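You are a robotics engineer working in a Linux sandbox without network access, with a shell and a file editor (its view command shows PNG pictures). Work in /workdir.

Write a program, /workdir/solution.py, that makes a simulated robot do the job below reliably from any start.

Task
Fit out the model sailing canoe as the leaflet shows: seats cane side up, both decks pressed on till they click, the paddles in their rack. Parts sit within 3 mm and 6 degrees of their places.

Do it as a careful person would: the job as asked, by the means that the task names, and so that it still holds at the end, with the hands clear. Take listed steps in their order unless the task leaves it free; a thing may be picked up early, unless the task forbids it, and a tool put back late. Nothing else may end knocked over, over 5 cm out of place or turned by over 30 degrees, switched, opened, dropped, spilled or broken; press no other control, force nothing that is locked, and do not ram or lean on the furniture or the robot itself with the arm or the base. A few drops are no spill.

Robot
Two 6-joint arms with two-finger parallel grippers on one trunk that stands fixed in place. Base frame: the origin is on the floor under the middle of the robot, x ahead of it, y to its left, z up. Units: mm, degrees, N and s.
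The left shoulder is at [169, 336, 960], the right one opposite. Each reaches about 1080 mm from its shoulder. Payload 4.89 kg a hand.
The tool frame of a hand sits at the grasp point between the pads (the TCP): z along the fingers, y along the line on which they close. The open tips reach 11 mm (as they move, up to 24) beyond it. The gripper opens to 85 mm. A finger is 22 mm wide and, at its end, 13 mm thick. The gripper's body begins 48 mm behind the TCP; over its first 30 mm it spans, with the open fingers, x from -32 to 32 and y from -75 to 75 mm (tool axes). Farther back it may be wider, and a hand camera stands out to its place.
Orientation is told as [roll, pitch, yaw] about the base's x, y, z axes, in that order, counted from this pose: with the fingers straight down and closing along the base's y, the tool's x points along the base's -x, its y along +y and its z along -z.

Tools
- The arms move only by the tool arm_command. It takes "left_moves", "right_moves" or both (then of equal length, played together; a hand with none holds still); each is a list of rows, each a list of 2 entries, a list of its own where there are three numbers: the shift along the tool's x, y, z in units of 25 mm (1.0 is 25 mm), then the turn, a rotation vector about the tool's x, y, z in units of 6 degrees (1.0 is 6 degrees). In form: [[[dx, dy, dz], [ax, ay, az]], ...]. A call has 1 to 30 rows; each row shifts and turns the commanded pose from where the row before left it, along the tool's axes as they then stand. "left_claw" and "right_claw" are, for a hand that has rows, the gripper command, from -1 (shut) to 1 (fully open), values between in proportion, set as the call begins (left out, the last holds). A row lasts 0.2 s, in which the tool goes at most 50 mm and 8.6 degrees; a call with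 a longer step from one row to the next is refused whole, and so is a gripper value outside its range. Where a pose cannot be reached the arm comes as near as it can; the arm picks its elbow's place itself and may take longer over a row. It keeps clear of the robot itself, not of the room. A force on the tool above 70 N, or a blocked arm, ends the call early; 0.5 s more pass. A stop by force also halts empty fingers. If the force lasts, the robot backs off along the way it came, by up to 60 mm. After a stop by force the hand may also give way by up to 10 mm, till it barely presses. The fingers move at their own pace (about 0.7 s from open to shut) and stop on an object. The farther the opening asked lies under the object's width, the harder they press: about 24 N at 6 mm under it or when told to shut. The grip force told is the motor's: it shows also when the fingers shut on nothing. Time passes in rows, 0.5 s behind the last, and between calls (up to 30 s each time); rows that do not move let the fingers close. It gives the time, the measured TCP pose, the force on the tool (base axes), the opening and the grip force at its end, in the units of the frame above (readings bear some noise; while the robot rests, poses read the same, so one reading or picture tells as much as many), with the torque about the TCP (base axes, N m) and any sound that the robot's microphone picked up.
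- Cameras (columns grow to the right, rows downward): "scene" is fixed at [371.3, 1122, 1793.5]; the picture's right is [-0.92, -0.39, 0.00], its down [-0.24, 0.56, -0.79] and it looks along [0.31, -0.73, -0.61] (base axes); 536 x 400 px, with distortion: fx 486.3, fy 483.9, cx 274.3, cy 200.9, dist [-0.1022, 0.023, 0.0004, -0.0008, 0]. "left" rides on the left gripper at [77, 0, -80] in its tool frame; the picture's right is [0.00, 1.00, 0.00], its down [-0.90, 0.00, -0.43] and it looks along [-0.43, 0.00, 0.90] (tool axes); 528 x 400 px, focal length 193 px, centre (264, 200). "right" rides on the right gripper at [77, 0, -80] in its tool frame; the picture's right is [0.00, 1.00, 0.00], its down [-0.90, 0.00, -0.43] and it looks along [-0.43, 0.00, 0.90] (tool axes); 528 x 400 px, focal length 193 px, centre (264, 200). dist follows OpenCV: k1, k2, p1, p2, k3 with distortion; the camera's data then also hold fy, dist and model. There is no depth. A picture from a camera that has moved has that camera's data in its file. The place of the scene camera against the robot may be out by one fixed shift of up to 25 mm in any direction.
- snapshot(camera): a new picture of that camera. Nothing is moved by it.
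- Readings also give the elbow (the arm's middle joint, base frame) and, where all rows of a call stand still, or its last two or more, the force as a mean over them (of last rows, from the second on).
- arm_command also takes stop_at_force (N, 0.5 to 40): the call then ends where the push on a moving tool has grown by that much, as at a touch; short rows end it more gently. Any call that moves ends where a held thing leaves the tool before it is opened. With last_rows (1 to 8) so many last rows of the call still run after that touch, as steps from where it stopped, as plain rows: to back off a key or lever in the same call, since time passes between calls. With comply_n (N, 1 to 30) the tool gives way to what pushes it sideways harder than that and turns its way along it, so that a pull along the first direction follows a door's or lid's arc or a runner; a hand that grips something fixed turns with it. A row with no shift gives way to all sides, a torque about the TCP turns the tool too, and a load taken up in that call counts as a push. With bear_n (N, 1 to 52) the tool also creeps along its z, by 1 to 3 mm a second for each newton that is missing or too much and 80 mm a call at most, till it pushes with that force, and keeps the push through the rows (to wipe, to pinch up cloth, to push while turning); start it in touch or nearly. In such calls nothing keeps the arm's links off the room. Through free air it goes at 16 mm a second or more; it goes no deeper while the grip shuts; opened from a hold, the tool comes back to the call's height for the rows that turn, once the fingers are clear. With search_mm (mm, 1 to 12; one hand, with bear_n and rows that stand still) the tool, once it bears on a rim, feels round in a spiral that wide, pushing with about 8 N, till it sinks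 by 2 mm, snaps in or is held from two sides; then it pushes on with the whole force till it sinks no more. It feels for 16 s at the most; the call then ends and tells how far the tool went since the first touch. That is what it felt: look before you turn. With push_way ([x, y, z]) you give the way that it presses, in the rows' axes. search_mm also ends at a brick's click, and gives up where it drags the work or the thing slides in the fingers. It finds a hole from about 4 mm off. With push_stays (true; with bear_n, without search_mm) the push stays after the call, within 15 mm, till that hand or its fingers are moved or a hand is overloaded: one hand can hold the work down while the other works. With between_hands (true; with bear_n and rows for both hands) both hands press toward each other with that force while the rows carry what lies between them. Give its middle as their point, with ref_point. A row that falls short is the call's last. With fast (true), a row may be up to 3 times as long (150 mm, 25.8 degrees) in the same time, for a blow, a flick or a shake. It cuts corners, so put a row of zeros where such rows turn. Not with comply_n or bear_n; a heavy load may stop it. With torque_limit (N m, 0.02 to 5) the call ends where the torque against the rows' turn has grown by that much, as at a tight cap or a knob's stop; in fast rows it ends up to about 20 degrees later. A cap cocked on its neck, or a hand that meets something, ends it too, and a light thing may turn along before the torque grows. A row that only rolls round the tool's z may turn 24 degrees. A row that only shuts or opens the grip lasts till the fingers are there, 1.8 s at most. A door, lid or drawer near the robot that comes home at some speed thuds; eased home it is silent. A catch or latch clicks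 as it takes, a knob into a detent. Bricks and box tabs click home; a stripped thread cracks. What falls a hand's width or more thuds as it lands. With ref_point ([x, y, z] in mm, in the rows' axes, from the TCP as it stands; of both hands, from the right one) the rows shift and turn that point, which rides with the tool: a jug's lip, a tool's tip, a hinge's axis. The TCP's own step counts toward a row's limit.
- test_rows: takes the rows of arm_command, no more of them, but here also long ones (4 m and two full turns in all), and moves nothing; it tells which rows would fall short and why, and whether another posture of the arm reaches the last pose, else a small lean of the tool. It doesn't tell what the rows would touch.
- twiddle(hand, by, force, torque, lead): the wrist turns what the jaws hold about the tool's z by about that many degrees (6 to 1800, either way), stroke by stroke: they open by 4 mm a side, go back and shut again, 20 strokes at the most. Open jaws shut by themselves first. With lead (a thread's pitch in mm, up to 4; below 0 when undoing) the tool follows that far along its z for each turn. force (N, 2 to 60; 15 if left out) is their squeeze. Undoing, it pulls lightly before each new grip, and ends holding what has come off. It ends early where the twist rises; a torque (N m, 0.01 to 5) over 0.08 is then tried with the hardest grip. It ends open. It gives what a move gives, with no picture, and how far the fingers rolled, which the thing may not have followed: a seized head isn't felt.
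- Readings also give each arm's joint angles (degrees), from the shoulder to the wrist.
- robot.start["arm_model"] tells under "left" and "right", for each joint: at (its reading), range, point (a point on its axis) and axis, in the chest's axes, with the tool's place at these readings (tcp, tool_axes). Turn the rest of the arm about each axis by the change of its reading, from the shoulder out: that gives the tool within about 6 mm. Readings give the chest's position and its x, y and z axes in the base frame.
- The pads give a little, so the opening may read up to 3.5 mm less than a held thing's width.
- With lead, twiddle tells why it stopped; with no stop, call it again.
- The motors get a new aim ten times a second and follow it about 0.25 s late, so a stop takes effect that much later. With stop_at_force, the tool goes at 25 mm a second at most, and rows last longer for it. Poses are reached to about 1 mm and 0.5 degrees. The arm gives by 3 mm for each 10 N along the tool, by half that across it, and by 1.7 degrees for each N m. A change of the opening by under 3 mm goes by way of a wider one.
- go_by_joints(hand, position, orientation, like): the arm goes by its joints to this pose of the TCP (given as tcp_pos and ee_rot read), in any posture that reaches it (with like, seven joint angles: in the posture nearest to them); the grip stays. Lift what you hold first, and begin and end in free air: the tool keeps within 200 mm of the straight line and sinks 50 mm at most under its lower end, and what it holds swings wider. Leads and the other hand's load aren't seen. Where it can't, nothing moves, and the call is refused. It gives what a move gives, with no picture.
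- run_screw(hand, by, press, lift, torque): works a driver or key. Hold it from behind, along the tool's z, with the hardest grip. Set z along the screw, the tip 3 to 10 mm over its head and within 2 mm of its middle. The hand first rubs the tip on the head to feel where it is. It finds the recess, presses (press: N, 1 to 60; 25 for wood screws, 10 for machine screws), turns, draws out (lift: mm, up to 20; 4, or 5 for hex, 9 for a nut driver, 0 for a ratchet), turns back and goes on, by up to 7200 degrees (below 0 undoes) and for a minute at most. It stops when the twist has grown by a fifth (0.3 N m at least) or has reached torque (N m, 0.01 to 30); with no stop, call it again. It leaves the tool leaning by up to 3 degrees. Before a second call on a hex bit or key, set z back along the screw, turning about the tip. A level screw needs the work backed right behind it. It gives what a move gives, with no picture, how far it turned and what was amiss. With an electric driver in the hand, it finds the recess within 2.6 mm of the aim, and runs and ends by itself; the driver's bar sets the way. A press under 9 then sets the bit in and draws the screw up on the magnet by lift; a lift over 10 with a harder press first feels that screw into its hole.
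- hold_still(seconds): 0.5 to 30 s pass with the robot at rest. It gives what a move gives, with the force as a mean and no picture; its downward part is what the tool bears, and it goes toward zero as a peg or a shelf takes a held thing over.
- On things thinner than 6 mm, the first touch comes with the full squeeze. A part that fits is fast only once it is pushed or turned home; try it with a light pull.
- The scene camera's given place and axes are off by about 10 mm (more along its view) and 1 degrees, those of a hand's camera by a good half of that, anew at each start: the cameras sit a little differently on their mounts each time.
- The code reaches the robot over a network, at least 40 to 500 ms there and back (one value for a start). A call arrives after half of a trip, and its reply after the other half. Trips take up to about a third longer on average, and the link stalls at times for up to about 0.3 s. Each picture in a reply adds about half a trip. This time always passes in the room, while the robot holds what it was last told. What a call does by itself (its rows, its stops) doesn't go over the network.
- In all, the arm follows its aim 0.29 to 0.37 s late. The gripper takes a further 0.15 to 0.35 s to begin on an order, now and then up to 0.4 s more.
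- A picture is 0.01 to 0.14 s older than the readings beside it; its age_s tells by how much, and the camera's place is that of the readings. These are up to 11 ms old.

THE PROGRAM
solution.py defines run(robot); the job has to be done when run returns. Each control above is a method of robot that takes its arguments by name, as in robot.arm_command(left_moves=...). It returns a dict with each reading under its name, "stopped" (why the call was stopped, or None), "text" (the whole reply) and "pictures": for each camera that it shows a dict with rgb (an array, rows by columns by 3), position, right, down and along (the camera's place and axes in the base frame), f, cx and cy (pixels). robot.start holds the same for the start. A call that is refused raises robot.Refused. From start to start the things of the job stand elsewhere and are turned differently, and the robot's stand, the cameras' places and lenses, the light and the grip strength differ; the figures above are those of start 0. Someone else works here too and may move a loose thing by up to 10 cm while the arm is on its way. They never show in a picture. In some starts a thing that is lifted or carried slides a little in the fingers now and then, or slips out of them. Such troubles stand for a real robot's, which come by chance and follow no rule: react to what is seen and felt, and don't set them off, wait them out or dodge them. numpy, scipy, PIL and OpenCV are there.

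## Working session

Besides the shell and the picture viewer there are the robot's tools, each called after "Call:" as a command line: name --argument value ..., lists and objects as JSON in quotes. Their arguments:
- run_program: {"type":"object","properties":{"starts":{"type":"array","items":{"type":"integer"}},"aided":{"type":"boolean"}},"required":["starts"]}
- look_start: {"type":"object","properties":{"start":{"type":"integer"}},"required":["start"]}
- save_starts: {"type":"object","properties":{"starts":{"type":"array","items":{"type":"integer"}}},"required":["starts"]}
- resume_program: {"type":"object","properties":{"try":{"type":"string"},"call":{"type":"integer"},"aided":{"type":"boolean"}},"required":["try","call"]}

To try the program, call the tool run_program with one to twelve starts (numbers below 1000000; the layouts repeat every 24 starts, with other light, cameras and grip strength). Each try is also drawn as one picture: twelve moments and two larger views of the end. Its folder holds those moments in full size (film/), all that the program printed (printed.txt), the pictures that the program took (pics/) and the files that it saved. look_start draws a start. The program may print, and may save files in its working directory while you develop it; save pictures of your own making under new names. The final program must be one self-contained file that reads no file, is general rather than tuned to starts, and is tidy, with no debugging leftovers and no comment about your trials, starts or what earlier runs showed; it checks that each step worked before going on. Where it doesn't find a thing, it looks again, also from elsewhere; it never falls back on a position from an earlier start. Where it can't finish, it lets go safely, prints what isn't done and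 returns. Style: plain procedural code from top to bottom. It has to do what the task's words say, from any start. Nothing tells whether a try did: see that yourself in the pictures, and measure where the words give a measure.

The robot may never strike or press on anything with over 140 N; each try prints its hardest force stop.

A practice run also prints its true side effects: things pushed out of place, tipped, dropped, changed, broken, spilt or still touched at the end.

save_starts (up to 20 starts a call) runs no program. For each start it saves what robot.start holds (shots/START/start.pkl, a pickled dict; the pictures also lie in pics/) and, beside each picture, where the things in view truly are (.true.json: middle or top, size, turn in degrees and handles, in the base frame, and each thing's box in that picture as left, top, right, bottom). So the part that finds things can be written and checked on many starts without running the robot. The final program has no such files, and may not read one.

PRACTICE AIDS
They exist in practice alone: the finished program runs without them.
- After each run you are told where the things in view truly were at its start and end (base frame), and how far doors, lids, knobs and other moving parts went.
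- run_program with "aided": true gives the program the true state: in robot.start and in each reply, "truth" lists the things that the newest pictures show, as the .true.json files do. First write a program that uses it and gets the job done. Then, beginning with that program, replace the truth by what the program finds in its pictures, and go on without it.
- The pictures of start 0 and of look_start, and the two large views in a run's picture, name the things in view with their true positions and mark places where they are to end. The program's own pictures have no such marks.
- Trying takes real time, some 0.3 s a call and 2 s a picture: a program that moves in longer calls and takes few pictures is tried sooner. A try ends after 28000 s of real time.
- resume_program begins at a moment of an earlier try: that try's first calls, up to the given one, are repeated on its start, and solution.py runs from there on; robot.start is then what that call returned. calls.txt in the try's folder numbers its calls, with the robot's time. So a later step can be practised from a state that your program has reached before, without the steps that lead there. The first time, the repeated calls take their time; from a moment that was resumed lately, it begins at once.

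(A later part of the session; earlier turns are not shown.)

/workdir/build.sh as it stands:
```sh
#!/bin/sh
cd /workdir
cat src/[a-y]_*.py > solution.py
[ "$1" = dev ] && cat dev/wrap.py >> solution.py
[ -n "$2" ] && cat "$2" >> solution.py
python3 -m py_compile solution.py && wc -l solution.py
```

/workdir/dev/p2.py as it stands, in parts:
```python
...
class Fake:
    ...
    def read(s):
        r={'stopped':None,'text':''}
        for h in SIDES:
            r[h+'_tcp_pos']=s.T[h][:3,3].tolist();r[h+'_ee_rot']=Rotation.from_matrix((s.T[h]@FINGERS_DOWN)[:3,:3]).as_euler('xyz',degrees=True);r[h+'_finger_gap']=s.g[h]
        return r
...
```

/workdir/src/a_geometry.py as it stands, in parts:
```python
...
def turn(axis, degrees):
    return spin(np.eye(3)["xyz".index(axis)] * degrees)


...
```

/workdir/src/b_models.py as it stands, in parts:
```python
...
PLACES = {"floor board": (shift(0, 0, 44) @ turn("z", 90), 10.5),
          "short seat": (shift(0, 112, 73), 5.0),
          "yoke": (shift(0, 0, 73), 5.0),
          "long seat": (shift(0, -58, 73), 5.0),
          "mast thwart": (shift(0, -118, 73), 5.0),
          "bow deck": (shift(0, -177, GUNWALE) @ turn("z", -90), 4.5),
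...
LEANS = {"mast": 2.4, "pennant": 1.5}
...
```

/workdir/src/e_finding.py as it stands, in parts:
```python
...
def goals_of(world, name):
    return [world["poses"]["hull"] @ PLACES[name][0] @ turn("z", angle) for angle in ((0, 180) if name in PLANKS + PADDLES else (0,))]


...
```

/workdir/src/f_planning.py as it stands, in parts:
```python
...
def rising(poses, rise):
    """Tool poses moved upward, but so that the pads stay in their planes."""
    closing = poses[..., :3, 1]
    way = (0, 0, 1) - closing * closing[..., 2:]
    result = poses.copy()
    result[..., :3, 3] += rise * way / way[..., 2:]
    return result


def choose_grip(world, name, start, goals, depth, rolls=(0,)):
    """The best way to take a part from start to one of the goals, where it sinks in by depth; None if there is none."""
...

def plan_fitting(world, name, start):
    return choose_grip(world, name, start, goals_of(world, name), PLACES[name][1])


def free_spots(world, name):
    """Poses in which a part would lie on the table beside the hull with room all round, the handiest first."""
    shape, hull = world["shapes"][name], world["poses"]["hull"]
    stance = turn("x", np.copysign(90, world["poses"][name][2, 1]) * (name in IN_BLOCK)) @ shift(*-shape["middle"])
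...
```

```bash
cd /workdir && cat src/g_job.py
```

```text
# ---------------------------------------------------------------- watching the held part

SLIGHTLY = np.array([1, 1, 0.4, 0.5, 0.5, 1.5])
JUST_TAKEN = np.array([1.0, 0.5, 0.5, 0.7, 1.0, 0.7])
CARRIED = np.array([0.3, 0.2, 0.2, 0.15, 0.25, 0.2])
SLIDING = np.array([1, 0, 1, 0, 0, 0])
ALONG_PADS = np.array([1, 0, 1, 0, 1, 0])


def still_held(world):
    """Whether the fingers still close on the part; if not, it counts as fallen and the hand rises clear of it."""
    held = world["held"]
    if held and gap_of(world, held["hand"]) < held["width"] - 2.5:
        tool, world["held"] = tool_of(world, held["hand"]), None
        world["fallen"][held["name"]] = tool @ held["pose"]
        world["poses"].pop(held["name"], None)
        go(world, held["hand"], shift(z=70) @ tool)
    return world["held"] is not None


def pads_of(view):
    """The frame between the pads: they close along its y, and its z points down as nearly as it can."""
    pads = view["tool"] @ shift(z=finger_tip(view["gap"]) - 5)
    return pads @ turn("y", np.degrees(np.arctan2(-pads[2, 0], -pads[2, 2])))


def rolling(world):
    """How much more freely the held part turns about the upright than a flat one would."""
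    return np.eye(6)[5] * (world["held"]["name"] in (*DECKS, *LEANS))


def contours(view):
    """For each pixel, the direction of the picture's edge there as a vector of twice the angle; short where it is faint."""
    logs = cv2.GaussianBlur(np.log(view["rgb"] + 12), (0, 0), 0.8)
    right, down = cv2.Sobel(logs, -1, 1, 0), cv2.Sobel(logs, -1, 0, 1)
    vectors = np.dstack([(right ** 2 - down ** 2).sum(2), (2 * right * down).sum(2)])
    return vectors / (np.linalg.norm(vectors, axis=2, keepdims=True) + 0.1)


def note_marks(world, view):
    """Notes the edges and the grain that the view shows on the held part, to tell later whether it has slid."""
    held, camera, vectors = world["held"], camera_of(world, view), contours(view)
    shape, pose = world["shapes"][held["name"]], view["tool"] @ held["pose"]
    mask, corners = np.zeros_like(view["free"]), project(world, view, moved(pose, shape["corners"]))[0]
    for solid in shape["solids"]:
        cv2.fillConvexPoly(mask, cv2.convexHull(corners[solid].round().astype(np.int32)), 1)
    spots = np.argwhere(mask * cv2.erode(view["free"], np.ones((3, 3))) * (np.linalg.norm(vectors, axis=2) > 0.3))[:, ::-1]
    spots = spots[::len(spots) // 500 + 1]
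    cloud = moved(pose, shape["cloud"])
    pixels, local = project(world, view, cloud[~hidden_by(shape, pose, camera[:3, 3], cloud)])
    depths = local[cKDTree(pixels).query(spots)[1], 2:]
    points = moved(camera, np.c_[(spots - view["centre"]) / view["f"] * depths, depths])
    seen = in_sight(world, view, points, [held["name"]])
    held["marks"] = moved(inverse(pose), points[seen]), sample(vectors, spots[seen]), inverse(camera) @ pose


def follow_marks(world, view):
    """The held part's pose in a later view, and the share of its marks that is met there.

    Between the pads it can only slide, which it mostly does downward, and swing; a round handle may also roll.
    """
    points, vectors, relative = world["held"]["marks"]
    pads, image = pads_of(view), contours(view)
    before, finds = camera_of(world, view) @ relative, []
    for ways, wariness in ((SLIDING, 0), (ALONG_PADS + 2 * rolling(world), 0.06)):
        best = before
        for scale, count in ((3, 1500), (2, 500), (1, 300), (0.5, 200), (0.25, 100), (0.12, 100)):
            poses = np.array([best, *scattered(world, np.tile(best, (count, 1, 1)), scale * ways, pads)])
            pixels = project(world, view, points @ poses[:, :3, :3].transpose(0, 2, 1) + poses[:, None, :3, 3])[0]
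            met = (sample(image, pixels) * vectors).sum((1, 2)) / ((vectors ** 2).sum() + 2)
            slides = poses @ inverse(before) @ pads - pads
            scores = met - np.linalg.norm(slides[:, :3, 3] * (0.02, 0.02, 0.004), axis=1) - 0.85 * np.linalg.norm(slides[:, :3, 0], axis=1)
            best = poses[scores.argmax()]
        finds.append((scores.max() - wariness, best, met[scores.argmax()]))
    return max(finds, key=lambda found: found[0])[1:]


def measure_grip(world, spread):
    """Looks how the held part sits in the fingers. Returns the picture, or None if the part can't be made out."""
    held = world["held"]
    view = look(world, held["hand"])
    pose, share = follow_marks(world, view)
    pose, met = fit_edges(world, held["name"], pose, [view], spread + rolling(world), pads_of(view), reaches=(4, 3, 2, 2))
    if share < 0.2 and met < 0.6:
        return None
    world["poses"][held["name"]], held["pose"] = pose, inverse(view["tool"]) @ pose
    note_marks(world, view)
    return view


# ---------------------------------------------------------------- moving parts

# Where a part is tried, from its aim, if it doesn't sink in: along the pads and across them.
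FEELING_ROUND = [(0, 0)] + [(side * along, side * across) for along, across in
                            ((0.7, 0), (0, 0.6), (1.5, 0), (0.8, 0.8), (0.8, -0.8), (2.3, 0), (0, 1.4), (1.7, 0.9), (1.7, -0.9), (3.1, 0))
                            for side in (1, -1)]
HEAVIEST_PART = 0.7


def let_go(world):
    """Opens the fingers a little and lifts them off the part."""
    held, world["held"] = world["held"], None
    tool = tool_of(world, held["hand"])
    world["poses"][held["name"]] = tool @ held["pose"]
    command(world, held["hand"], [STILL] * 4, held["opening"])
    glide(world, held["hand"], rising(tool, HOVER), 4)


def lower(world, target):
    """Lowers the held part till it touches or the tool is at the target, and lets go."""
    if still_held(world):
        glide(world, world["held"]["hand"], target, 2.5, stop_at_force=3)
    if still_held(world):
        let_go(world)


def set_down(world, goal):
    """Lays the held part at a pose on the table, or as near to it as the fingers allow. Returns whether the hand is free."""
    held = world["held"]
    target = goal @ inverse(held["pose"])
    target[2, 3] += max(0, world["table"] + 1 - lowest(target[None], held["width"], load_of(world, held["hand"]))[0])
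    if (np.isfinite(strain(world, held["hand"], target[None])[0] + crowding(target, held["width"], held["opening"], obstacles(world, [held["name"]])))
            and travel(world, held["hand"], rising(target, HOVER))):
        lower(world, target)
    return not still_held(world)


def put_aside(world):
    """Frees the hand, if it still holds a part: that goes to a free spot, or else back where it came from."""
    if still_held(world):
        any(set_down(world, spot) for spot in free_spots(world, world["held"]["name"]) + [world["held"]["from"]])


def seems_moved(world, name, view):
    """Whether a last look at a part shows it to be no longer where it was; not so if it has been found there again."""
    pose, evidence = world["poses"][name], evidence_for(world, name, [view])
    if apart(pose, world["doubted"])[0] < 2:
        return False
    here = refined(world, name, pose, [view], evidence, SLIGHTLY)
    seeds = scattered(world, np.tile(pose, (400, 1, 1)), np.array([10, 10, 0, 0, 0, 6]))
    other = search(world, name, seeds, [view], evidence, np.array([2, 2, 0.1, 0.1, 0.1, 2]), keep=(4, 2))
    return merit(here) < 0.6 or merit(other) > merit(here) + 0.15 and apart(other[0], pose)[0] > 3


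def take(world, name, plan, views):
    """Grips a part as planned and lifts it. Returns whether it is well held."""
    hand = plan["hand"]
    if not travel(world, hand, rising(world["poses"][name] @ plan["grip"], HOVER), plan["opening"]):
        return False
    view = look(world, hand)
    if seems_moved(world, name, view):
        world["doubted"] = world["poses"][name]
        return False
    pose = world["poses"][name] = fit_edges(world, name, world["poses"][name], [*views, view], SLIGHTLY, reaches=(3, 2, 2))[0]
    target = pose @ plan["grip"]
    target[2, 3] += max(0, world["table"] + 1 - lowest(target[None], plan["width"])[0])
    glide(world, hand, rising(target, HOVER - 8))
    if glide(world, hand, target, 3, stop_at_force=4):
        if name in IN_BLOCK and lowest(target[None], plan["width"])[0] < world["table"] + 2.5:
            bear_down(world, hand, 2, target[2, 3] - 2)
        left_over = difference(inverse(tool_of(world, hand)) @ target, np.eye(4)) * ALONG_PADS
        command(world, hand, [STILL] * 4, 0)
        if abs(gap_of(world, hand) - plan["width"]) < 2.5:
            world["held"] = {"name": name, "hand": hand, "pose": nudged(np.eye(4), left_over) @ inverse(target) @ pose,
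                             "width": plan["width"], "opening": min(plan["width"] + 8, plan["opening"]), "from": pose, "clicked": False}
            return lift(world, target)
        command(world, hand, [STILL] * 4, plan["opening"])
    world["missed"].append(target)
    glide(world, hand, rising(target, HOVER))
    return False


def lift(world, grip):
    """Lifts the part that has just been gripped, or lets it be if it sticks or brings more along. Returns whether it is well held."""
    held = world["held"]
    hand, name, start = held["hand"], held["name"], held["from"]
    world["put in"].discard(name)
    note_marks(world, look(world, hand))
    if name in IN_BLOCK and start[2, 2] > 0.99:
        # A part that leans in its hole binds there.
        grip = levelled(start, (0, 0, 8)) @ inverse(start) @ grip
        glide(world, hand, grip, 1.5, stop_at_force=3)
    free = still_held(world) and glide(world, hand, rising(grip, max(HOVER, PLACES[name][1] + 8)), 4, stop_at_force=10)
    if not free or weight_on(world, hand) > HEAVIEST_PART:
        lower(world, grip)
    return still_held(world) and measure_grip(world, JUST_TAKEN) is not None


def aim(world, place):
    """Looks at the held part and at the hull. Returns the part's goal, or None if the part can't be made out."""
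    view = measure_grip(world, CARRIED)
    if view is None:
        return None
    hull, met = fit_edges(world, "hull", world["poses"]["hull"], [view], [0.4, 0.4, 0.15, 0.03, 0.03, 0.1])
    if met < 0.55:
        return None
    if apart(hull, world["poses"]["hull"])[0] > 1.5:
        move_hull(world, hull)
    return hull @ place


def feel_length(world, goal):
    """A tall part that bears while its foot should still be over the rim of its place has slid down by that much."""
    if still_held(world) and world["held"]["name"] in IN_BLOCK:
        held, tool = world["held"], tool_of(world, world["held"]["hand"])
        slid = (tool @ held["pose"])[2, 3] - goal[2, 3] - PLACES[held["name"]][1]
        if 1.5 < slid < 12:
            held["pose"] = inverse(tool) @ shift(z=-slid) @ tool @ held["pose"]
            note_marks(world, look(world, held["hand"]))


def press_home(world, goal):
    """Lowers the held part till it bears, and presses a deck till it clicks. Returns whether it went home."""
    held = world["held"]
    hand, name, seat = held["hand"], held["name"], (goal @ inverse(held["pose"]))[2, 3]
    bear_down(world, hand, 3, seat + 0.8)
    if not still_held(world):
        return False
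    if name in DECKS:
        for force in (6, 14):
            if not held["clicked"] and tool_of(world, hand)[2, 3] < seat + 3:
                bear_down(world, hand, force, seat)
                bear_down(world, hand, 2, seat)
        return still_held(world) and held["clicked"]
    pose, share = follow_marks(world, look(world, hand))
    step = difference(pose, goal)
    if name in IN_BLOCK:
        feel_length(world, goal)
        return tool_of(world, hand)[2, 3] < seat + 6.5 and np.linalg.norm(step[3:5]) < 8
    return share > 0.2 and -2.5 < step[2] < 1.6 and np.linalg.norm(step[3:]) < 3


def hover(world, place, offset):
    """Brings the held part, by sight, to just over its place in the hull. Returns its goal, or None if that fails."""
    held = world["held"]
    depth, across = PLACES[held["name"]][1], tool_of(world, held["hand"])[:3, 1]
    for height in (depth + 4, depth + 2.5):
        goal = aim(world, place) if still_held(world) else None
        if goal is None:
            return None
        over = shift(*offset @ np.array([np.cross(across, (0, 0, 1)), across])[:, :2], height) @ goal @ inverse(held["pose"])
        if not glide(world, held["hand"], over, stop_at_force=4):
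            feel_length(world, goal)
            return None
    settle(world, held["hand"], over, held["pose"][:3, 3])
    return goal if still_held(world) else None


def stand_upright(world, name, goal):
    """A paddle tends to lean in its slot; fingers that are shut loosely round its handle let it settle upright."""
    plan = plan_fitting(world, name, goal)
    if plan and plan["width"] < 10 and travel(world, plan["hand"], rising(goal @ plan["grip"], HOVER), 28):
        hand, target = plan["hand"], goal @ plan["grip"]
        if glide(world, hand, target, 3, stop_at_force=2):
            settle(world, hand, target, (0, 0, 15))
            for gap in (plan["width"] + 2.5, 28):
                command(world, hand, [STILL] * 8, gap)
        glide(world, hand, rising(target, HOVER), 4)


def insert(world, goal):
    """Carries the held part to its place and sets it in. Returns whether it went home."""
    held, mishaps = world["held"], 0
    hand, name, depth = held["hand"], held["name"], PLACES[held["name"]][1]
    place = inverse(world["poses"]["hull"]) @ goal
    for offset in FEELING_ROUND:
        above = shift(z=depth + 22) @ world["poses"]["hull"] @ place @ inverse(held["pose"])
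        if not travel(world, hand, above):
            break
        goal = hover(world, place, offset)
        if goal is not None and press_home(world, goal):
            if name in LEANS:
                glide(world, hand, leaning(name, goal, (0, LEANS[name])) @ world["commanded"][hand], 1.5, stop_at_force=3)
            if not still_held(world):
                break
            world["put in"].add(name)
            world["fallen"].pop(name, None)
            let_go(world)
            if name in PADDLES:
                stand_upright(world, name, goal)
            return True
        if still_held(world):
            glide(world, hand, shift(z=max(above[2, 3] - tool_of(world, hand)[2, 3], 1)) @ world["commanded"][hand], 3, stop_at_force=10)
        mishaps += goal is None
        if not still_held(world) or mishaps > 3:
            break
        if goal is None and mishaps == 2:
            survey(world)
    return False


# ---------------------------------------------------------------- the job

def move_part(world, name, views):
    """Takes a part to its place; if it can't be gripped well, it or what lies on it goes to a free spot. Returns whether that worked."""
    part = lying_on(world, name) or name
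    if part == name:
        plan = plan_fitting(world, name, world["poses"][name])
        if plan:
            return take(world, name, plan, views) and insert(world, plan["goal"])
    else:
        views = locate(world, part)
        if lying_on(world, name) != part:
            return True
    plan = views and plan_shifting(world, part)
    return plan and take(world, part, plan, views) and set_down(world, plan["goal"])


def fit_part(world, name):
    """Works on a part till it is seen to sit in its place. Returns whether it does."""
    for _ in range(10):
        views = locate(world, name)
        if views and in_place(world, name, world["poses"][name]):
            world["fitted"].append(name)
            return True
        if not views or HELD_IN_BY.get(name) in world["fitted"]:
            break
        if not move_part(world, name, views):
            put_aside(world)
            if world["held"]:
                break
            survey(world)
    return False


def check_canoe(world):
    """Looks the canoe over; a part that no longer seems to be in its place doesn't count as fitted."""
    views = close_views(world, "hull") or overview(world)
    for name in list(world["fitted"]):
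        pose, met, _ = find_seated(world, name, views)
        if met < 0.3 or not in_place(world, name, pose):
            world["fitted"].remove(name)


def withdraw(world):
    """Lets go of whatever is still held, on what lies below it, and takes both hands away."""
    put_aside(world)
    if world["held"]:
        tool = tool_of(world, world["held"]["hand"])
        lower(world, shift(z=world["table"] - lowest(tool[None], world["held"]["width"], load_of(world, world["held"]["hand"]))[0]) @ tool)
    for hand in SIDES:
        go(world, hand, parking(hand))


def run(robot):
    world = {"robot": robot, "reading": robot.start, "chest": np.array(robot.start["chest position"]), "table": TABLE_HEIGHT,
             "random": np.random.default_rng(0), "shapes": build_shapes(), "mount": {hand: np.eye(4) for hand in SIDES},
             "poses": {}, "held": None, "doubted": np.eye(4), "missed": [], "fallen": {}, "put in": set(), "fitted": []}
    world["commanded"] = {hand: tool_of(world, hand) for hand in SIDES}
    try:
        survey(world)
        if "hull" in world["poses"] and all(fit_part(world, name) for name in PLACES):
            check_canoe(world)
            for name in [name for name in PLACES if name not in world["fitted"]]:
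                if not world["held"]:
                    fit_part(world, name)
    except robot.Refused as refusal:
        print("A call was refused:", refusal)
    withdraw(world)
    missing = [name for name in PLACES if name not in world["fitted"]]
    print("Not fitted: " + ", ".join(missing) if missing else "The canoe is fitted out.")
```

```bash
cd /workdir && cat dev/wrap.py dev/lg.sh dev/p5.py dev/lib.py; ls dev
```

```text
# ================= development only
import pickle as _pk, time as _time
np.set_printoptions(precision=1, suppress=True, linewidth=200)
_D = {"n": 0, "t0": _time.time(), "w": None, "truth": None, "seat": np.eye(4)}
_F = open("log.txt", "w")
def _log(*a):
    w = _D["w"]
    print("[%4.0f %4.0f p%d]" % (w["reading"]["time"] if w else 0, _time.time() - _D["t0"], _D["n"]), *a, file=_F, flush=True)
def _wrap(name, after):
    f = globals()[name]
    def g(world, *a, **k):
        _D["w"] = world
        before = {"poses": dict(world["poses"]), "held": world["held"] and dict(world["held"])}
        r = f(world, *a, **k)
        after(world, r, before, *a, **k)
        return r
    globals()[name] = g
def _look(w, v, b, hand):
    v["id"] = _D["n"]
    _pk.dump({"view": {k: (np.uint8(x) if k == "rgb" else x) for k, x in v.items() if k not in ("paints", "free")},
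              "world": {k: x for k, x in w.items() if k not in ("robot", "shapes", "reading", "random")}}, open("v%03d.pkl" % _D["n"], "wb"))
    _D["n"] += 1
_wrap("look", _look)
def _cmd(w, r, b, hand, rows, gap=None, **k):
    R = w["reading"]
    extra = [l[:110] for l in R["text"].split("\n") if l and not l.startswith(("left_", "right_", "chest", "time", "left joints", "right joints"))]
    if extra: _log("   !", hand, [x for x in k if x != "push_way"], extra, "gap", R[hand + "_finger_gap"], R[hand + "_tcp_pos"])
_wrap("command", _cmd)
_wrap("find_near", lambda w, r, b, n, p, v: _log("near", n, r[0][:3, 3], "hd %.0f tilt %.0f" % (heading(r[0]), np.degrees(np.arccos(min(1, r[0][2, 2])))), "moved %.1f/%.1f" % apart(r[0], p), "met %.2f col %.2f" % r[1:], [x.get("id") for x in v][:4]))
_wrap("find_hull", lambda w, r, b, v: _log("hull", r, r and (w["poses"]["hull"][:3, 3], round(heading(w["poses"]["hull"]), 2)), [difference(m, np.eye(4)) for m in w["mount"].values()]))
_wrap("survey", lambda w, r, b: _log("survey: missing", [n for n in w["shapes"] if n not in w["poses"]]))
_wrap("route", lambda w, r, b, h, t, g: r is None and _log("** no route", h, t[:3, 3], tool_of(w, h)[:3, 3]))
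_wrap("travel", lambda w, r, b, h, t, g=None: r or _log("** travel failed", h, t[:3, 3], tool_of(w, h)[:3, 3]))
_wrap("find_seated", lambda w, r, b, n, v: _log("seated", n, difference(r[0], nearest_goal(w, n)), "met %.2f col %.2f" % r[1:], [x.get("id") for x in v]))
def _plan(w, r, b, n, *a):
    _log("plan", n, r and (r["hand"], "cost %.1f w %.0f open %.0f" % (r["cost"], r["width"], r["opening"]), state_of(w, r["hand"], w["poses"][n] @ r["grip"]), "to", state_of(w, r["hand"], r["goal"] @ r["grip"])))
_wrap("plan_fitting", _plan); _wrap("plan_shifting", _plan)
_wrap("seems_moved", lambda w, r, b, n, v: r and _log("** seems moved", n))
_wrap("take", lambda w, r, b, n, p, v: _log("take" if r else "** take failed", n, "gap", gap_of(w, p["hand"])))
def _marks(w, r, b, v):
    before, pads = camera_of(w, v) @ w["held"]["marks"][2], pads_of(v)
    d = difference(r[0] @ inverse(before) @ pads, pads)
    _D["mark"] = "share %.2f/%d" % (r[1], len(w["held"]["marks"][0])) + (" SLID %s" % d if np.abs(d).max() > 0.3 else "")
_wrap("follow_marks", _marks)
def _grip(w, v, b, spread):
    n = w["held"]["name"]; p = w["poses"][n]
    if v is None: return _log("** grip lost", n, _D["mark"])
    met = fit_edges(w, n, p, [v], CARRIED / 5, reaches=(2,))[1]
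    _log("   grip", _D["mark"], "change", difference(w["held"]["pose"], b["held"]["pose"]), "met %.2f" % met)
_wrap("measure_grip", _grip)
def _aim(w, r, b, n):
    if r is None: return _log("** aim None")
    _D["seat"] = r @ inverse(w["held"]["pose"]); _D["mark"] = ""
    _log("   aim", difference(r, w["poses"]["hull"] @ n))
_wrap("aim", _aim)
_wrap("bear_down", lambda w, r, b, h, f, n: _log("   bear", f, "off", difference(tool_of(w, h), _D["seat"]), "F", w["reading"].get(h + "_mean force") or w["reading"][h + "_ft_force"]))
_wrap("press_home", lambda w, r, b, g: _log("   home" if r else "** not home", _D["mark"]))
_wrap("insert", lambda w, r, b, g: _log("insert" if r else "** insert failed"))
_wrap("set_down", lambda w, r, b, g: r and _log("set down", g[:3, 3]))
_wrap("still_held", lambda w, r, b: b["held"] and not r and _log("** DROPPED", b["held"]["name"], tool_of(w, b["held"]["hand"])[:3, 3]))
def _inp(w, r, b, n, p):
    if n in w["put in"] and not r: _log("** not in place", n, difference(p, nearest_goal(w, n)))
_wrap("in_place", _inp)
_wrap("fit_part", lambda w, r, b, n: _log("=====" if r else "** FAILED", n))
_wrap("weight_on", lambda w, r, b, h: _log("   weight %.2f" % r))
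_wrap("find_fallen", lambda w, r, b, n, v: _log("** fallen", n, "found" if n in w["poses"] else "NOT FOUND", n in w["poses"] and (moved(w["poses"][n], w["shapes"][n]["middle"]), w["poses"][n][2, :3].round(2).tolist()), "truth", _D["truth"] and _D["truth"](n)))
_wrap("stand_upright", lambda w, r, b, n, g: _log("   stood upright"))
#!/bin/sh
# lg.sh run start from to : log lines between robot times, without survey detail
awk -v a=${3:-0} -v b=${4:-99999} '{t=$0; sub(/^\[ */,"",t); t=t+0; if (t>=a && t<=b) print}' /workdir/runs/$(printf %03d ${1#0})_start$2/log.txt | grep -v 'near.*\[[0-9]*, [0-9]*, [0-9]*, [0-9]*\]$' | sed -E 's/^\[ *([0-9]+) +[0-9]+ /\1 /; s/  +/ /g; s/array//g; s/np.float64//g' | cut -c1-${W:-230}
# planner on tall parts that lie on the table
from lib import *
from multiprocessing import Pool
shapes();PP=pickle.load(open('poses.pkl','rb'))
def one(k):
    R=np.random.default_rng(k);s=k%24;n=['aft paddle','mast','pennant'][k%3]
    w=calworld(s);w['poses']=dict(PP[s]);w.update(chest=np.array([0,0,960.]))
    for m in PLACES:
        if m==n:break
        w['poses'][m]=goals_of(w,m)[0];w['fitted'].append(m)
    sh=w['shapes'][n];a=w['poses'].pop(n)[:3,3];b=goals_of(w,n)[0][:3,3];tree=cKDTree(obstacles(w)[0][:2].T)
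    while True:
        c=a+(b-a)*R.uniform(0,1)+R.normal(size=3)*60
        T=shift(c[0],c[1],w['table']+(3 if n=='pennant' else 4))@turn('z',R.uniform(0,360))@turn('x',R.choice([-90,90]))@shift(*-sh['middle'])
        P=moved(T,sh['cloud'])
        if tree.query(P[:,:2])[0].min()>3 and P[:,0].min()>605:break
    w['poses'][n]=T;w['fallen']={n:T};t=time.time()
    p=plan_fitting(w,n,T);o='direct'
    if not p:
        p=plan_shifting(w,n);o='shift'
        if p: o+=' %.1f then'%p['cost'];T=p['goal'];p=plan_fitting(w,n,T)
    return '%d %s side %d %.0fs '%(k,n,T[2,1],time.time()-t)+(o+' %s cost %.1f %s -> %s'%(p['hand'],p['cost'],state_of(w,p['hand'],T@p['grip']).round(),state_of(w,p['hand'],p['goal']@p['grip']).round()) if p else 'NONE %s'%T[:3,3])
with Pool(2) as p:
    for r in p.imap(one,range(int(sys.argv[1]),int(sys.argv[2]))): print(r,flush=True)
import glob,pickle,sys,time,os
for _f in sorted(glob.glob('/workdir/src/[a-y]_*.py')): exec(compile(open(_f).read(),_f,'exec'))
np.set_printoptions(precision=2,suppress=True,linewidth=200)
def rpyT(p,r):
    T=np.eye(4);T[:3,:3]=Rotation.from_euler('xyz',r,degrees=True).as_matrix()@np.diag([-1.,1,-1]);T[:3,3]=p;return T
def loadv(f,world=None):
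    d=pickle.load(open(f,'rb'));p=d['pic'];r=d['r'];h=d['h']
    told=np.eye(4);told[:3,:3]=Rotation.from_matrix(np.stack([p['right'],p['down'],p['along']],1)).as_matrix();told[:3,3]=p['position']
    v=dict(hand=h,rgb=np.float32(p['rgb']),told=told,tool=rpyT(r[h+'_tcp_pos'],r[h+'_ee_rot']),gap=r[h+'_finger_gap'],f=p['f'],centre=np.array([p['cx']-.5,p['cy']-.5]),name=f,truth=d.get('truth'))
    v['paints']=paint_maps(v['rgb']);v['free']=clear_of_hand(v,world['mount'][h] if world else np.eye(4))
    return v
def draw(world,v,things,sc=2,crop=None,match=None):
    im=cv2.resize(np.uint8(v['rgb'])[...,::-1],None,fx=sc,fy=sc,interpolation=cv2.INTER_CUBIC)
    im=np.ascontiguousarray(im);allp=[]
    for n,T in things.items():
        e,o=visible_edges(world,v,n,T)
        px=project(world,v,moved(T,e[:,:3]))[0];allp.append(project(world,v,moved(T,world['shapes'][n]['corners']))[0])
        for (x,y),oo in zip((px+.5)*sc-.5,o): cv2.circle(im,(int(x*16),int(y*16)),10 if sc>2 else 4,(255,0,255) if oo else (255,255,0),-1,cv2.LINE_AA,4)
    if crop:
        c=(np.vstack(allp).min(0)+np.vstack(allp).max(0))/2 if isinstance(crop,int) else crop[1:]
        r=crop if isinstance(crop,int) else crop[0]
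        im=cv2.getRectSubPix(im,(int(r*sc),int(r*sc)),(float(round(c[0]*sc)+.5),float(round(c[1]*sc)+.5)))
    return im
def tile(ims,cols):
    h=max(i.shape[0] for i in ims)+4;w=max(i.shape[1] for i in ims)+4
    W=np.zeros((h*((len(ims)+cols-1)//cols),w*cols,3),np.uint8)
    for k,i in enumerate(ims): W[h*(k//cols):h*(k//cols)+i.shape[0],w*(k%cols):w*(k%cols)+i.shape[1]]=i
    return W
def label(im,t): cv2.putText(im,str(t),(3,14),0,0.5,(0,255,255),1);return im
def truth(s): return pickle.load(open('/workdir/data/%d/truth.pk'%s,'rb'))
def edge_report(recs,shape,groups=None):
    """recs: (edges, outline, offset, weight, lever in the model's frame). Prints how each edge should move."""
    e,o,off,w,lv=[np.concatenate([r[i] for r in recs]) for i in range(5)]
    ids=e[:,14].astype(int) if groups is None else groups(e)
    for k in np.unique(ids):
      for oo in (True,False):
        m=(ids==k)&(w>0.06)&(o==oo)
        if m.sum()<25: continue
        d=np.zeros(3)
        for sc in (1,.7,.5,.5):
            W=w[m]/(1+((off[m]-lv[m]@d)/sc)**2);A=lv[m].T*W
            d=np.linalg.solve(A@lv[m]+np.eye(3)*W.sum()*0.003,A@off[m])
        r=off[m]-lv[m]@d
        print(k,'out' if oo else 'cre','at',e[m,:3].mean(0).round(1),'n',m.sum(),'frac %.2f'%(m.sum()/((ids==k)&(o==oo)).sum()),'move',d,'bias %.2f mad %.2f w %.2f'%(np.median(off[m]),np.median(np.abs(r)),w[m].mean()))
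TN={'short seat':'short seat','long seat':'long seat','yoke':'carrying yoke','mast thwart':'mast thwart','floor board':'floor board','bow deck':'bow deck','stern deck':'stern deck','rest':'parts rest','block':'parts block','leaflet':'canoe leaflet','hull':'canoe hull'}
def true_poses(s):
    T=truth(s);P={}
    for n,k in TN.items():
        if k not in T: continue
        t=T[k];c=t['centre'];y=t['yaw']
        if n=='hull': P[n]=shift(c[0]-24,c[1],740)
        elif n in('rest','block'): P[n]=shift(c[0],c[1],740)@turn('z',y)
        elif n=='leaflet': P[n]=shift(c[0],c[1],740)@turn('z',y+90)
        elif 'deck' in n: P[n]=shift(c[0],c[1],c[2]-12)@turn('z',y+180*('stern' in n))@shift(-2)
        elif n=='floor board': P[n]=shift(*c)@turn('z',y)
        else: P[n]=shift(*c)@turn('z',y+90)
    if 'block' in P:
        for n,T_ in IN_BLOCK.items(): P[n]=P['block']@T_
    return P
_SH=None
def shapes():
    global _SH
    if _SH is None:
        key=hash_src=open('/workdir/src/a_geometry.py').read()+open('/workdir/src/b_models.py').read()
        try:
            k,_SH=pickle.load(open('/tmp/shapes.pkl','rb'));assert k==key
        except Exception:
            _SH=build_shapes();pickle.dump((key,_SH),open('/tmp/shapes.pkl','wb'))
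    return _SH
def calworld(s):
    T,m=pickle.load(open('/workdir/dev/cal.pkl','rb'))[s]
    return dict(shapes=shapes(),poses={'hull':T},mount=m,random=np.random.default_rng(0),table=T[2,3],held=None,fitted=[],missed=[],fallen={},**{'put in':set()})
def views(s,w,pat='s??'): return [loadv(f,w) for f in sorted(glob.glob('/workdir/data/%d/%s.pkl'%(s,pat)))]
def symdiff(n,A,B):
    c=[np.eye(4)]
    if n in PLANKS or n in('rest','block') or 'paddle' in n: c.append(turn('z',180))
    return min((apart(A@k,B) for k in c),key=lambda a:a[1])
def rv(run,k):
    """view k of a run, with its world"""
    d=pickle.load(open(glob.glob('/workdir/runs/%03d_*/v%03d.pkl'%(run,k))[0] if isinstance(run,int) else '%s/v%03d.pkl'%(run,k),'rb'));v=d['view'];w=d['world']
    w.update(shapes=shapes(),random=np.random.default_rng(0));w.setdefault('fallen',{});w.setdefault('missed',[])
    v['rgb']=np.float32(v['rgb']);v['paints']=paint_maps(v['rgb']);v['free']=clear_of_hand(v,w['mount'][v['hand']])
    return w,v
E4.pkl
ba.py
c1.py
c2.py
c3.py
c4.py
c5.py
c6.py
cal.pkl
collector.py
d_survey_old.py
f1.py
f2.py
f3.py
f4.py
f5.py
f6.py
h1.py
h2.py
h3.py
h4.py
k1.py
k2.py
k3.py
k4.py
k5.py
k6.py
k7.py
k8.py
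k9.py
lg.sh
lib.py
mont.py
motion.py
ortho.py
ov.py
p1.py
p2.py
p2prof.py
p3.py
p4.py
p5.py
poses.pkl
proto.py
proto2.py
s1.py
s10.py
s11.py
s12.py
s2.py
s3.py
s4.py
s5.py
s6.py
s7.py
s8.py
s9.py
t.py
t1.py
t2.py
t3.py
t4.py
t5.py
t6.py
t7.py
top.py
v1.py
v2.py
v3.py
wrap.py
x_settle.py
```

```bash
cd /workdir && python3 - <<'E'
import re
p='src/f_planning.py';s=open(p).read()
s=s.replace("    result[..., :3, 3] += rise * way / way[..., 2:]\n","    result[..., :3, 3] += rise * way / np.maximum(way[..., 2:], 0.1)\n")
s=s.replace('''def plan_fitting(world, name, start):
    return choose_grip(world, name, start, goals_of(world, name), PLACES[name][1])
''','''def plan_fitting(world, name, start):
    """A way to take a part to its place. A pole that lies is first stood there with its cloth any way round."""
    goals = goals_of(world, name)
    if name in LEANS and start[2, 2] < 0.7:
        goals = [goals[0] @ turn("z", angle) for angle in range(0, 360, 30)]
    return choose_grip(world, name, start, goals, PLACES[name][1])
''')
open(p,'w').write(s)
E
export OMP_NUM_THREADS=1 OPENBLAS_NUM_THREADS=1; cd dev && timeout 500 python3 p5.py 0 24
```

```text
0 aft paddle side 1 2s shift 4.4 then right cost 3.2 [ 896.  -45.  769.   21.  -12. -120.] -> [806. 122. 891.  -0. -66.  -0.]
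1 mast side -1 0s direct right cost 3.0 [ 660. -382.  768.    1.  -24.    2.] -> [ 698. -232.  964.   66.   -0.  -90.]
2 pennant side 1 1s shift 2.2 then left cost 4.0 [ 874. -103.  768.  -36.    0.  -90.] -> [698.  61. 899. -54.  -0.  90.]
3 aft paddle side -1 1s shift 1.3 then right cost 3.0 [ 858. -104.  768.   24.   -0.  -90.] -> [756.  72. 890.   0. -66.   0.]
4 mast side -1 0s direct right cost 4.6 [ 836. -156.  768.  -18.   16.   48.] -> [687. -88. 961. -57. -33. -60.]
5 pennant side 1 2s shift 7.6 then left cost 3.0 [873.  45. 768. -24.   0. -90.] -> [710. 209. 896. -57.  33.  60.]
6 aft paddle side -1 0s direct left cost 3.4 [904.  10. 768. -36.  -2.  93.] -> [757.  72. 893.  -0. -54.  -0.]
7 mast side 1 0s direct right cost 3.2 [ 840. -374.  768.    8.   22.  -21.] -> [ 686. -137.  964.  -57.  -33.  -60.]
8 pennant side -1 1s shift 4.7 then left cost 3.1 [842. -85. 768. -24.  -0. -90.] -> [710. 158. 895. -57.  33.  60.]
9 aft paddle side -1 3s NONE [892.58  67.39 744.47]
10 mast side -1 0s direct right cost 3.0 [ 850. -218.  768.   24.    1.   93.] -> [686. -37. 964. -57. -33. 120.]
11 pennant side 1 2s shift 5.4 then right cost 3.4 [843. -28. 768.  36.   0. -90.] -> [677. 199. 899. -27. -47. -30.]
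12 aft paddle side 1 2s shift 7.6 then right cost 3.0 [846. -35. 768. -21. -12. 120.] -> [756.  22. 890.  -0. -66.  -0.]
13 mast side 0 0s direct right cost 3.0 [ 626. -305.  768.  -21.  -12.  -61.] -> [686. -87. 964. -57. -33. 120.]
14 pennant side 1 0s direct right cost 3.0 [ 802. -245.  768.   24.   -3.  -98.] -> [685. 115. 896.  57. -33.  60.]
15 aft paddle side 0 0s direct right cost 5.6 [ 831. -164.  769.  -22.  -10.  116.] -> [756.  22. 888.   0. -66.   0.]
16 mast side 1 1s shift 1.3 then right cost 3.0 [ 848. -149.  769.   24.   -0.   90.] -> [ 710. -179.  964.   57.   33.  -60.]
17 pennant side 0 0s direct right cost 3.0 [ 698. -260.  769.   22.   10.  -66.] -> [673. 237. 896.  -0. -66.  -0.]
18 aft paddle side 1 1s shift 2.0 then right cost 3.0 [858. -54. 768.  24.   0. -90.] -> [756. 122. 890.   0. -66.   0.]
19 mast side -1 0s direct right cost 3.0 [ 822. -182.  768.   18.  -16.   50.] -> [ 698. -182.  964.   66.    0.  -90.]
20 pennant side -1 0s direct right cost 3.1 [ 917. -246.  768.   20.  -13.   57.] -> [676. 149. 896. -33. -57. 150.]
21 aft paddle side 1 0s direct right cost 3.0 [838. -46. 768. -16. -18. 137.] -> [756. 122. 890.   0. -66.   0.]
22 mast side -1 0s direct right cost 3.0 [ 781. -375.  769.   23.   -6.   75.] -> [686. -87. 964. -57. -33. 120.]
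23 pennant side 1 2s shift 2.0 then left cost 4.1 [874. -85. 768. -24.   0. -90.] -> [698. 162. 896. -66.   0.  90.]
```

```bash
cd /workdir && ./build.sh dev && cp -r src old/src_022
```

```text
1846 solution.py
```

Call:
run_program --starts '[30,39,40,41,42,44,45,84]'

```text
start 30: the program ran to its end; ended at 1221 s after 500 calls; force stops 0; side effects: none; picture: runs/022_start30/film.png
truly, at the start (base frame, mm): short seat middle [854.0, 385.0, 748.0], turned -163.0 degrees; carrying yoke middle [876.0, 196.0, 760.0], turned -100.0 degrees; long seat middle [866.0, 139.0, 760.0], turned -100.0 degrees; mast thwart middle [850.0, 26.0, 744.0], turned -101.0 degrees; floor board middle [1006.0, -345.0, 744.0], turned 56.0 degrees; mast middle [897.0, -240.0, 838.0], turned -90.0 degrees; pennant middle [899.0, -442.0, 783.0], turned 90.0 degrees; paddle middle [898.0, -338.0, 811.0], turned 0.0 degrees; paddle middle [898.0, -379.0, 811.0], turned 0.0 degrees; bow deck middle [703.0, -349.0, 752.0], turned 121.0 degrees; stern deck middle [655.0, 268.0, 752.0], turned -16.0 degrees; parts block middle [898.0, -340.0, 751.0], turned -90.0 degrees; wooden triangle middle [804.0, -575.0, 748.0], turned -42.0 degrees; canoe hull middle [722.0, -40.0, 789.0], turned -90.0 degrees; wooden circle middle [750.0, -690.0, 748.0], turned -90.0 degrees
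truly, at the end (base frame, mm): short seat middle [698.0, 72.0, 813.0], turned 90.0 degrees; carrying yoke middle [698.0, -40.0, 813.0], turned -90.0 degrees; long seat middle [698.0, -98.0, 813.0], turned -91.0 degrees; mast thwart middle [698.0, -158.0, 813.0], turned -90.0 degrees; floor board middle [698.0, -40.0, 784.0], turned -90.0 degrees; mast middle [701.0, -104.0, 872.0], turned -94.0 degrees; pennant middle [698.0, 153.0, 860.0], turned -90.0 degrees; paddle middle [780.0, 8.0, 826.0], turned -89.0 degrees; paddle middle [782.0, 72.0, 826.0], turned 90.0 degrees; bow deck middle [698.0, -219.0, 826.0], turned -89.0 degrees; stern deck middle [698.0, 139.0, 826.0], turned -91.0 degrees
The canoe is fitted out.

start 39: the program ran to its end; ended at 1538 s after 510 calls; force stops 0; side effects: none; picture: runs/022_start39/film.png
truly, at the start (base frame, mm): short seat middle [891.0, 209.0, 758.0], turned -46.0 degrees; carrying yoke middle [905.0, 135.0, 760.0], turned -90.0 degrees; long seat middle [905.0, 77.0, 760.0], turned -90.0 degrees; mast thwart middle [823.0, 87.0, 744.0], turned 11.0 degrees; floor board middle [905.0, -101.0, 744.0], turned 56.0 degrees; mast middle [862.0, -344.0, 838.0], turned -83.0 degrees; pennant middle [886.0, -544.0, 783.0], turned 97.0 degrees; paddle middle [874.0, -441.0, 811.0], turned 7.0 degrees; paddle middle [879.0, -482.0, 811.0], turned 7.0 degrees; bow deck middle [1047.0, -344.0, 752.0], turned 43.0 degrees; stern deck middle [1048.0, 242.0, 752.0], turned -180.0 degrees; parts block middle [874.0, -443.0, 751.0], turned -83.0 degrees; canoe hull middle [722.0, -90.0, 789.0], turned -90.0 degrees; wooden triangle middle [804.0, -625.0, 748.0], turned -42.0 degrees
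truly, at the end (base frame, mm): short seat middle [698.0, 22.0, 813.0], turned -90.0 degrees; carrying yoke middle [698.0, -90.0, 813.0], turned -90.0 degrees; long seat middle [698.0, -148.0, 813.0], turned -90.0 degrees; mast thwart middle [698.0, -207.0, 813.0], turned 90.0 degrees; floor board middle [698.0, -89.0, 784.0], turned 90.0 degrees; mast middle [698.0, -154.0, 872.0], turned -90.0 degrees; pennant middle [698.0, 104.0, 860.0], turned -90.0 degrees; paddle middle [780.0, -42.0, 826.0], turned -89.0 degrees; paddle middle [778.0, 22.0, 826.0], turned 90.0 degrees; bow deck middle [698.0, -269.0, 826.0], turned -90.0 degrees; stern deck middle [698.0, 89.0, 826.0], turned -90.0 degrees
The canoe is fitted out.

start 40: the program ran to its end; ended at 1129 s after 463 calls; force stops 0; side effects: none; picture: runs/022_start40/film.png
truly, at the start (base frame, mm): short seat middle [788.0, 385.0, 744.0], turned 93.0 degrees; carrying yoke middle [909.0, 173.0, 760.0], turned -89.0 degrees; long seat middle [909.0, 115.0, 760.0], turned -89.0 degrees; mast thwart middle [888.0, 15.0, 744.0], turned 23.0 degrees; floor board middle [932.0, -43.0, 744.0], turned 102.0 degrees; mast middle [944.0, -218.0, 838.0], turned -94.0 degrees; pennant middle [931.0, -420.0, 783.0], turned 86.0 degrees; paddle middle [938.0, -316.0, 811.0], turned -4.0 degrees; paddle middle [935.0, -357.0, 811.0], turned -4.0 degrees; bow deck middle [700.0, -379.0, 752.0], turned -22.0 degrees; stern deck middle [807.0, 295.0, 752.0], turned 75.0 degrees; parts rest middle [908.0, 218.0, 748.0], turned -89.0 degrees
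truly, at the end (base frame, mm): short seat middle [697.0, 72.0, 813.0], turned 90.0 degrees; carrying yoke middle [698.0, -40.0, 813.0], turned -90.0 degrees; long seat middle [698.0, -98.0, 813.0], turned -90.0 degrees; mast thwart middle [698.0, -157.0, 813.0], turned 90.0 degrees; floor board middle [698.0, -40.0, 784.0], turned 90.0 degrees; mast middle [698.0, -104.0, 872.0], turned -90.0 degrees; pennant middle [698.0, 154.0, 860.0], turned -91.0 degrees; paddle middle [780.0, 8.0, 826.0], turned -90.0 degrees; paddle middle [779.0, 72.0, 826.0], turned 90.0 degrees; bow deck middle [698.0, -219.0, 826.0], turned -90.0 degrees; stern deck middle [698.0, 139.0, 826.0], turned -90.0 degrees
The canoe is fitted out.

start 41: the program ran to its end; ended at 1293 s after 491 calls; force stops 0; side effects: none; picture: runs/022_start41/film.png
truly, at the start (base frame, mm): short seat middle [888.0, 501.0, 744.0], turned 111.0 degrees; carrying yoke middle [895.0, 270.0, 760.0], turned -88.0 degrees; long seat middle [896.0, 212.0, 760.0], turned -88.0 degrees; mast thwart middle [981.0, 326.0, 744.0], turned 169.0 degrees; floor board middle [987.0, -201.0, 744.0], turned 101.0 degrees; mast middle [881.0, -120.0, 838.0], turned -97.0 degrees; pennant middle [855.0, -320.0, 783.0], turned 83.0 degrees; paddle middle [869.0, -217.0, 811.0], turned -7.0 degrees; paddle middle [863.0, -258.0, 811.0], turned -7.0 degrees; bow deck middle [689.0, -267.0, 752.0], turned 108.0 degrees; stern deck middle [763.0, 403.0, 752.0], turned -125.0 degrees; canoe hull middle [722.0, 60.0, 789.0], turned -90.0 degrees; parts rest middle [894.0, 315.0, 748.0], turned -88.0 degrees
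truly, at the end (base frame, mm): short seat middle [698.0, 172.0, 813.0], turned 90.0 degrees; carrying yoke middle [698.0, 60.0, 813.0], turned -90.0 degrees; long seat middle [698.0, 2.0, 813.0], turned -90.0 degrees; mast thwart middle [698.0, -58.0, 813.0], turned 90.0 degrees; floor board middle [698.0, 60.0, 784.0], turned 90.0 degrees; mast middle [698.0, -4.0, 872.0], turned -90.0 degrees; pennant middle [698.0, 253.0, 860.0], turned -89.0 degrees; paddle middle [778.0, 108.0, 826.0], turned 90.0 degrees; paddle middle [777.0, 172.0, 826.0], turned 90.0 degrees; bow deck middle [698.0, -119.0, 826.0], turned -90.0 degrees; stern deck middle [698.0, 239.0, 826.0], turned -90.0 degrees
The canoe is fitted out.

start 42: the program ran to its end; ended at 1272 s after 541 calls; force stops 0; side effects: none; picture: runs/022_start42/film.png
truly, at the start (base frame, mm): short seat middle [801.0, 442.0, 744.0], turned -109.0 degrees; carrying yoke middle [904.0, 241.0, 760.0], turned -96.0 degrees; long seat middle [898.0, 184.0, 760.0], turned -96.0 degrees; mast thwart middle [957.0, 378.0, 755.0], turned -39.0 degrees; floor board middle [841.0, 14.0, 744.0], turned 101.0 degrees; mast middle [876.0, -203.0, 838.0], turned -68.0 degrees; pennant middle [952.0, -391.0, 783.0], turned 112.0 degrees; paddle middle [913.0, -294.0, 811.0], turned 22.0 degrees; paddle middle [928.0, -332.0, 811.0], turned 22.0 degrees; bow deck middle [652.0, -382.0, 752.0], turned -139.0 degrees; stern deck middle [931.0, -22.0, 752.0], turned -75.0 degrees; parts rest middle [909.0, 286.0, 748.0], turned -96.0 degrees; canoe hull middle [722.0, 10.0, 789.0], turned -90.0 degrees; wooden triangle middle [804.0, -525.0, 748.0], turned -42.0 degrees
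truly, at the end (base frame, mm): short seat middle [698.0, 122.0, 813.0], turned -90.0 degrees; carrying yoke middle [698.0, 10.0, 813.0], turned -90.0 degrees; long seat middle [698.0, -48.0, 813.0], turned -90.0 degrees; mast thwart middle [698.0, -107.0, 813.0], turned -90.0 degrees; floor board middle [698.0, 10.0, 784.0], turned 90.0 degrees; mast middle [698.0, -54.0, 872.0], turned -90.0 degrees; pennant middle [697.0, 204.0, 860.0], turned -87.0 degrees; paddle middle [779.0, 58.0, 826.0], turned -90.0 degrees; paddle middle [780.0, 122.0, 826.0], turned 90.0 degrees; bow deck middle [698.0, -169.0, 826.0], turned -89.0 degrees; stern deck middle [698.0, 189.0, 826.0], turned -90.0 degrees
The canoe is fitted out.

start 44: the program ran to its end; ended at 1099 s after 456 calls; force stops 0; side effects: none; picture: runs/022_start44/film.png
truly, at the start (base frame, mm): short seat middle [853.0, 92.0, 744.0], turned 143.0 degrees; carrying yoke middle [904.0, 218.0, 760.0], turned -88.0 degrees; long seat middle [906.0, 160.0, 760.0], turned -88.0 degrees; mast thwart middle [965.0, 54.0, 744.0], turned -10.0 degrees; floor board middle [895.0, -103.0, 744.0], turned 165.0 degrees; mast middle [882.0, -275.0, 838.0], turned -81.0 degrees; pennant middle [912.0, -475.0, 783.0], turned 99.0 degrees; paddle middle [897.0, -372.0, 811.0], turned 8.0 degrees; paddle middle [903.0, -412.0, 811.0], turned 8.0 degrees; bow deck middle [769.0, -342.0, 752.0], turned -128.0 degrees; stern deck middle [1031.0, 365.0, 752.0], turned -84.0 degrees; canoe hull middle [722.0, -40.0, 789.0], turned -90.0 degrees; wooden triangle middle [804.0, -575.0, 748.0], turned -42.0 degrees; parts block middle [897.0, -374.0, 751.0], turned -82.0 degrees
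truly, at the end (base frame, mm): short seat middle [698.0, 72.0, 813.0], turned 90.0 degrees; carrying yoke middle [698.0, -40.0, 813.0], turned -90.0 degrees; long seat middle [698.0, -98.0, 813.0], turned -90.0 degrees; mast thwart middle [698.0, -157.0, 813.0], turned -90.0 degrees; floor board middle [698.0, -39.0, 784.0], turned -90.0 degrees; mast middle [699.0, -104.0, 872.0], turned -90.0 degrees; pennant middle [697.0, 154.0, 860.0], turned -90.0 degrees; paddle middle [776.0, 8.0, 826.0], turned -90.0 degrees; paddle middle [780.0, 72.0, 826.0], turned 89.0 degrees; bow deck middle [698.0, -219.0, 826.0], turned -90.0 degrees; stern deck middle [698.0, 139.0, 826.0], turned -90.0 degrees
The canoe is fitted out.

start 45: the program ran to its end; ended at 1185 s after 459 calls; force stops 0; side effects: none; picture: runs/022_start45/film.png
truly, at the start (base frame, mm): short seat middle [679.0, 325.0, 744.0], turned -108.0 degrees; carrying yoke middle [899.0, 253.0, 760.0], turned -104.0 degrees; long seat middle [885.0, 197.0, 760.0], turned -104.0 degrees; mast thwart middle [906.0, -6.0, 744.0], turned -78.0 degrees; floor board middle [951.0, -189.0, 744.0], turned -68.0 degrees; mast middle [858.0, -213.0, 838.0], turned -95.0 degrees; pennant middle [842.0, -415.0, 783.0], turned 85.0 degrees; paddle middle [850.0, -311.0, 811.0], turned -5.0 degrees; paddle middle [847.0, -352.0, 811.0], turned -5.0 degrees; bow deck middle [701.0, -377.0, 752.0], turned -76.0 degrees; stern deck middle [932.0, 76.0, 752.0], turned -92.0 degrees; canoe hull middle [722.0, 10.0, 789.0], turned -90.0 degrees; parts block middle [850.0, -313.0, 751.0], turned -95.0 degrees
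truly, at the end (base frame, mm): short seat middle [698.0, 122.0, 813.0], turned -90.0 degrees; carrying yoke middle [698.0, 10.0, 813.0], turned -90.0 degrees; long seat middle [698.0, -48.0, 813.0], turned -90.0 degrees; mast thwart middle [698.0, -108.0, 813.0], turned -90.0 degrees; floor board middle [698.0, 10.0, 784.0], turned -90.0 degrees; mast middle [698.0, -54.0, 872.0], turned -90.0 degrees; pennant middle [698.0, 203.0, 860.0], turned -91.0 degrees; paddle middle [781.0, 58.0, 826.0], turned -90.0 degrees; paddle middle [783.0, 122.0, 826.0], turned 90.0 degrees; bow deck middle [698.0, -169.0, 826.0], turned -91.0 degrees; stern deck middle [698.0, 189.0, 826.0], turned -90.0 degrees
The canoe is fitted out.

start 84: the program ran to its end; ended at 1009 s after 357 calls; force stops 0; side effects: none; picture: runs/022_start84/film.png
truly, at the start (base frame, mm): short seat middle [920.0, 241.0, 760.0], turned -108.0 degrees; carrying yoke middle [959.0, 134.0, 760.0], turned -75.0 degrees; long seat middle [975.0, 78.0, 760.0], turned -75.0 degrees; mast thwart middle [941.0, 332.0, 744.0], turned 100.0 degrees; floor board middle [918.0, -179.0, 744.0], turned -34.0 degrees; mast middle [887.0, -320.0, 838.0], turned -75.0 degrees; pennant middle [940.0, -515.0, 783.0], turned 105.0 degrees; paddle middle [912.0, -415.0, 811.0], turned 15.0 degrees; paddle middle [923.0, -454.0, 811.0], turned 15.0 degrees; bow deck middle [684.0, -393.0, 752.0], turned -70.0 degrees; stern deck middle [714.0, 253.0, 752.0], turned -53.0 degrees; canoe hull middle [722.0, -90.0, 789.0], turned -90.0 degrees
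truly, at the end (base frame, mm): short seat middle [698.0, 22.0, 813.0], turned -90.0 degrees; carrying yoke middle [698.0, -90.0, 813.0], turned -90.0 degrees; long seat middle [706.0, -149.0, 813.0], turned 39.0 degrees; mast thwart middle [941.0, 332.0, 744.0], turned 100.0 degrees; floor board middle [698.0, -89.0, 784.0], turned 90.0 degrees; mast middle [887.0, -320.0, 838.0], turned -75.0 degrees; pennant middle [940.0, -515.0, 783.0], turned 105.0 degrees; paddle middle [912.0, -415.0, 811.0], turned 15.0 degrees; paddle middle [923.0, -454.0, 811.0], turned 15.0 degrees; bow deck middle [684.0, -393.0, 752.0], turned -70.0 degrees; stern deck middle [714.0, 253.0, 752.0], turned -53.0 degrees
Not fitted: long seat, mast thwart, bow deck, stern deck, aft paddle, fore paddle, mast, pennant
```

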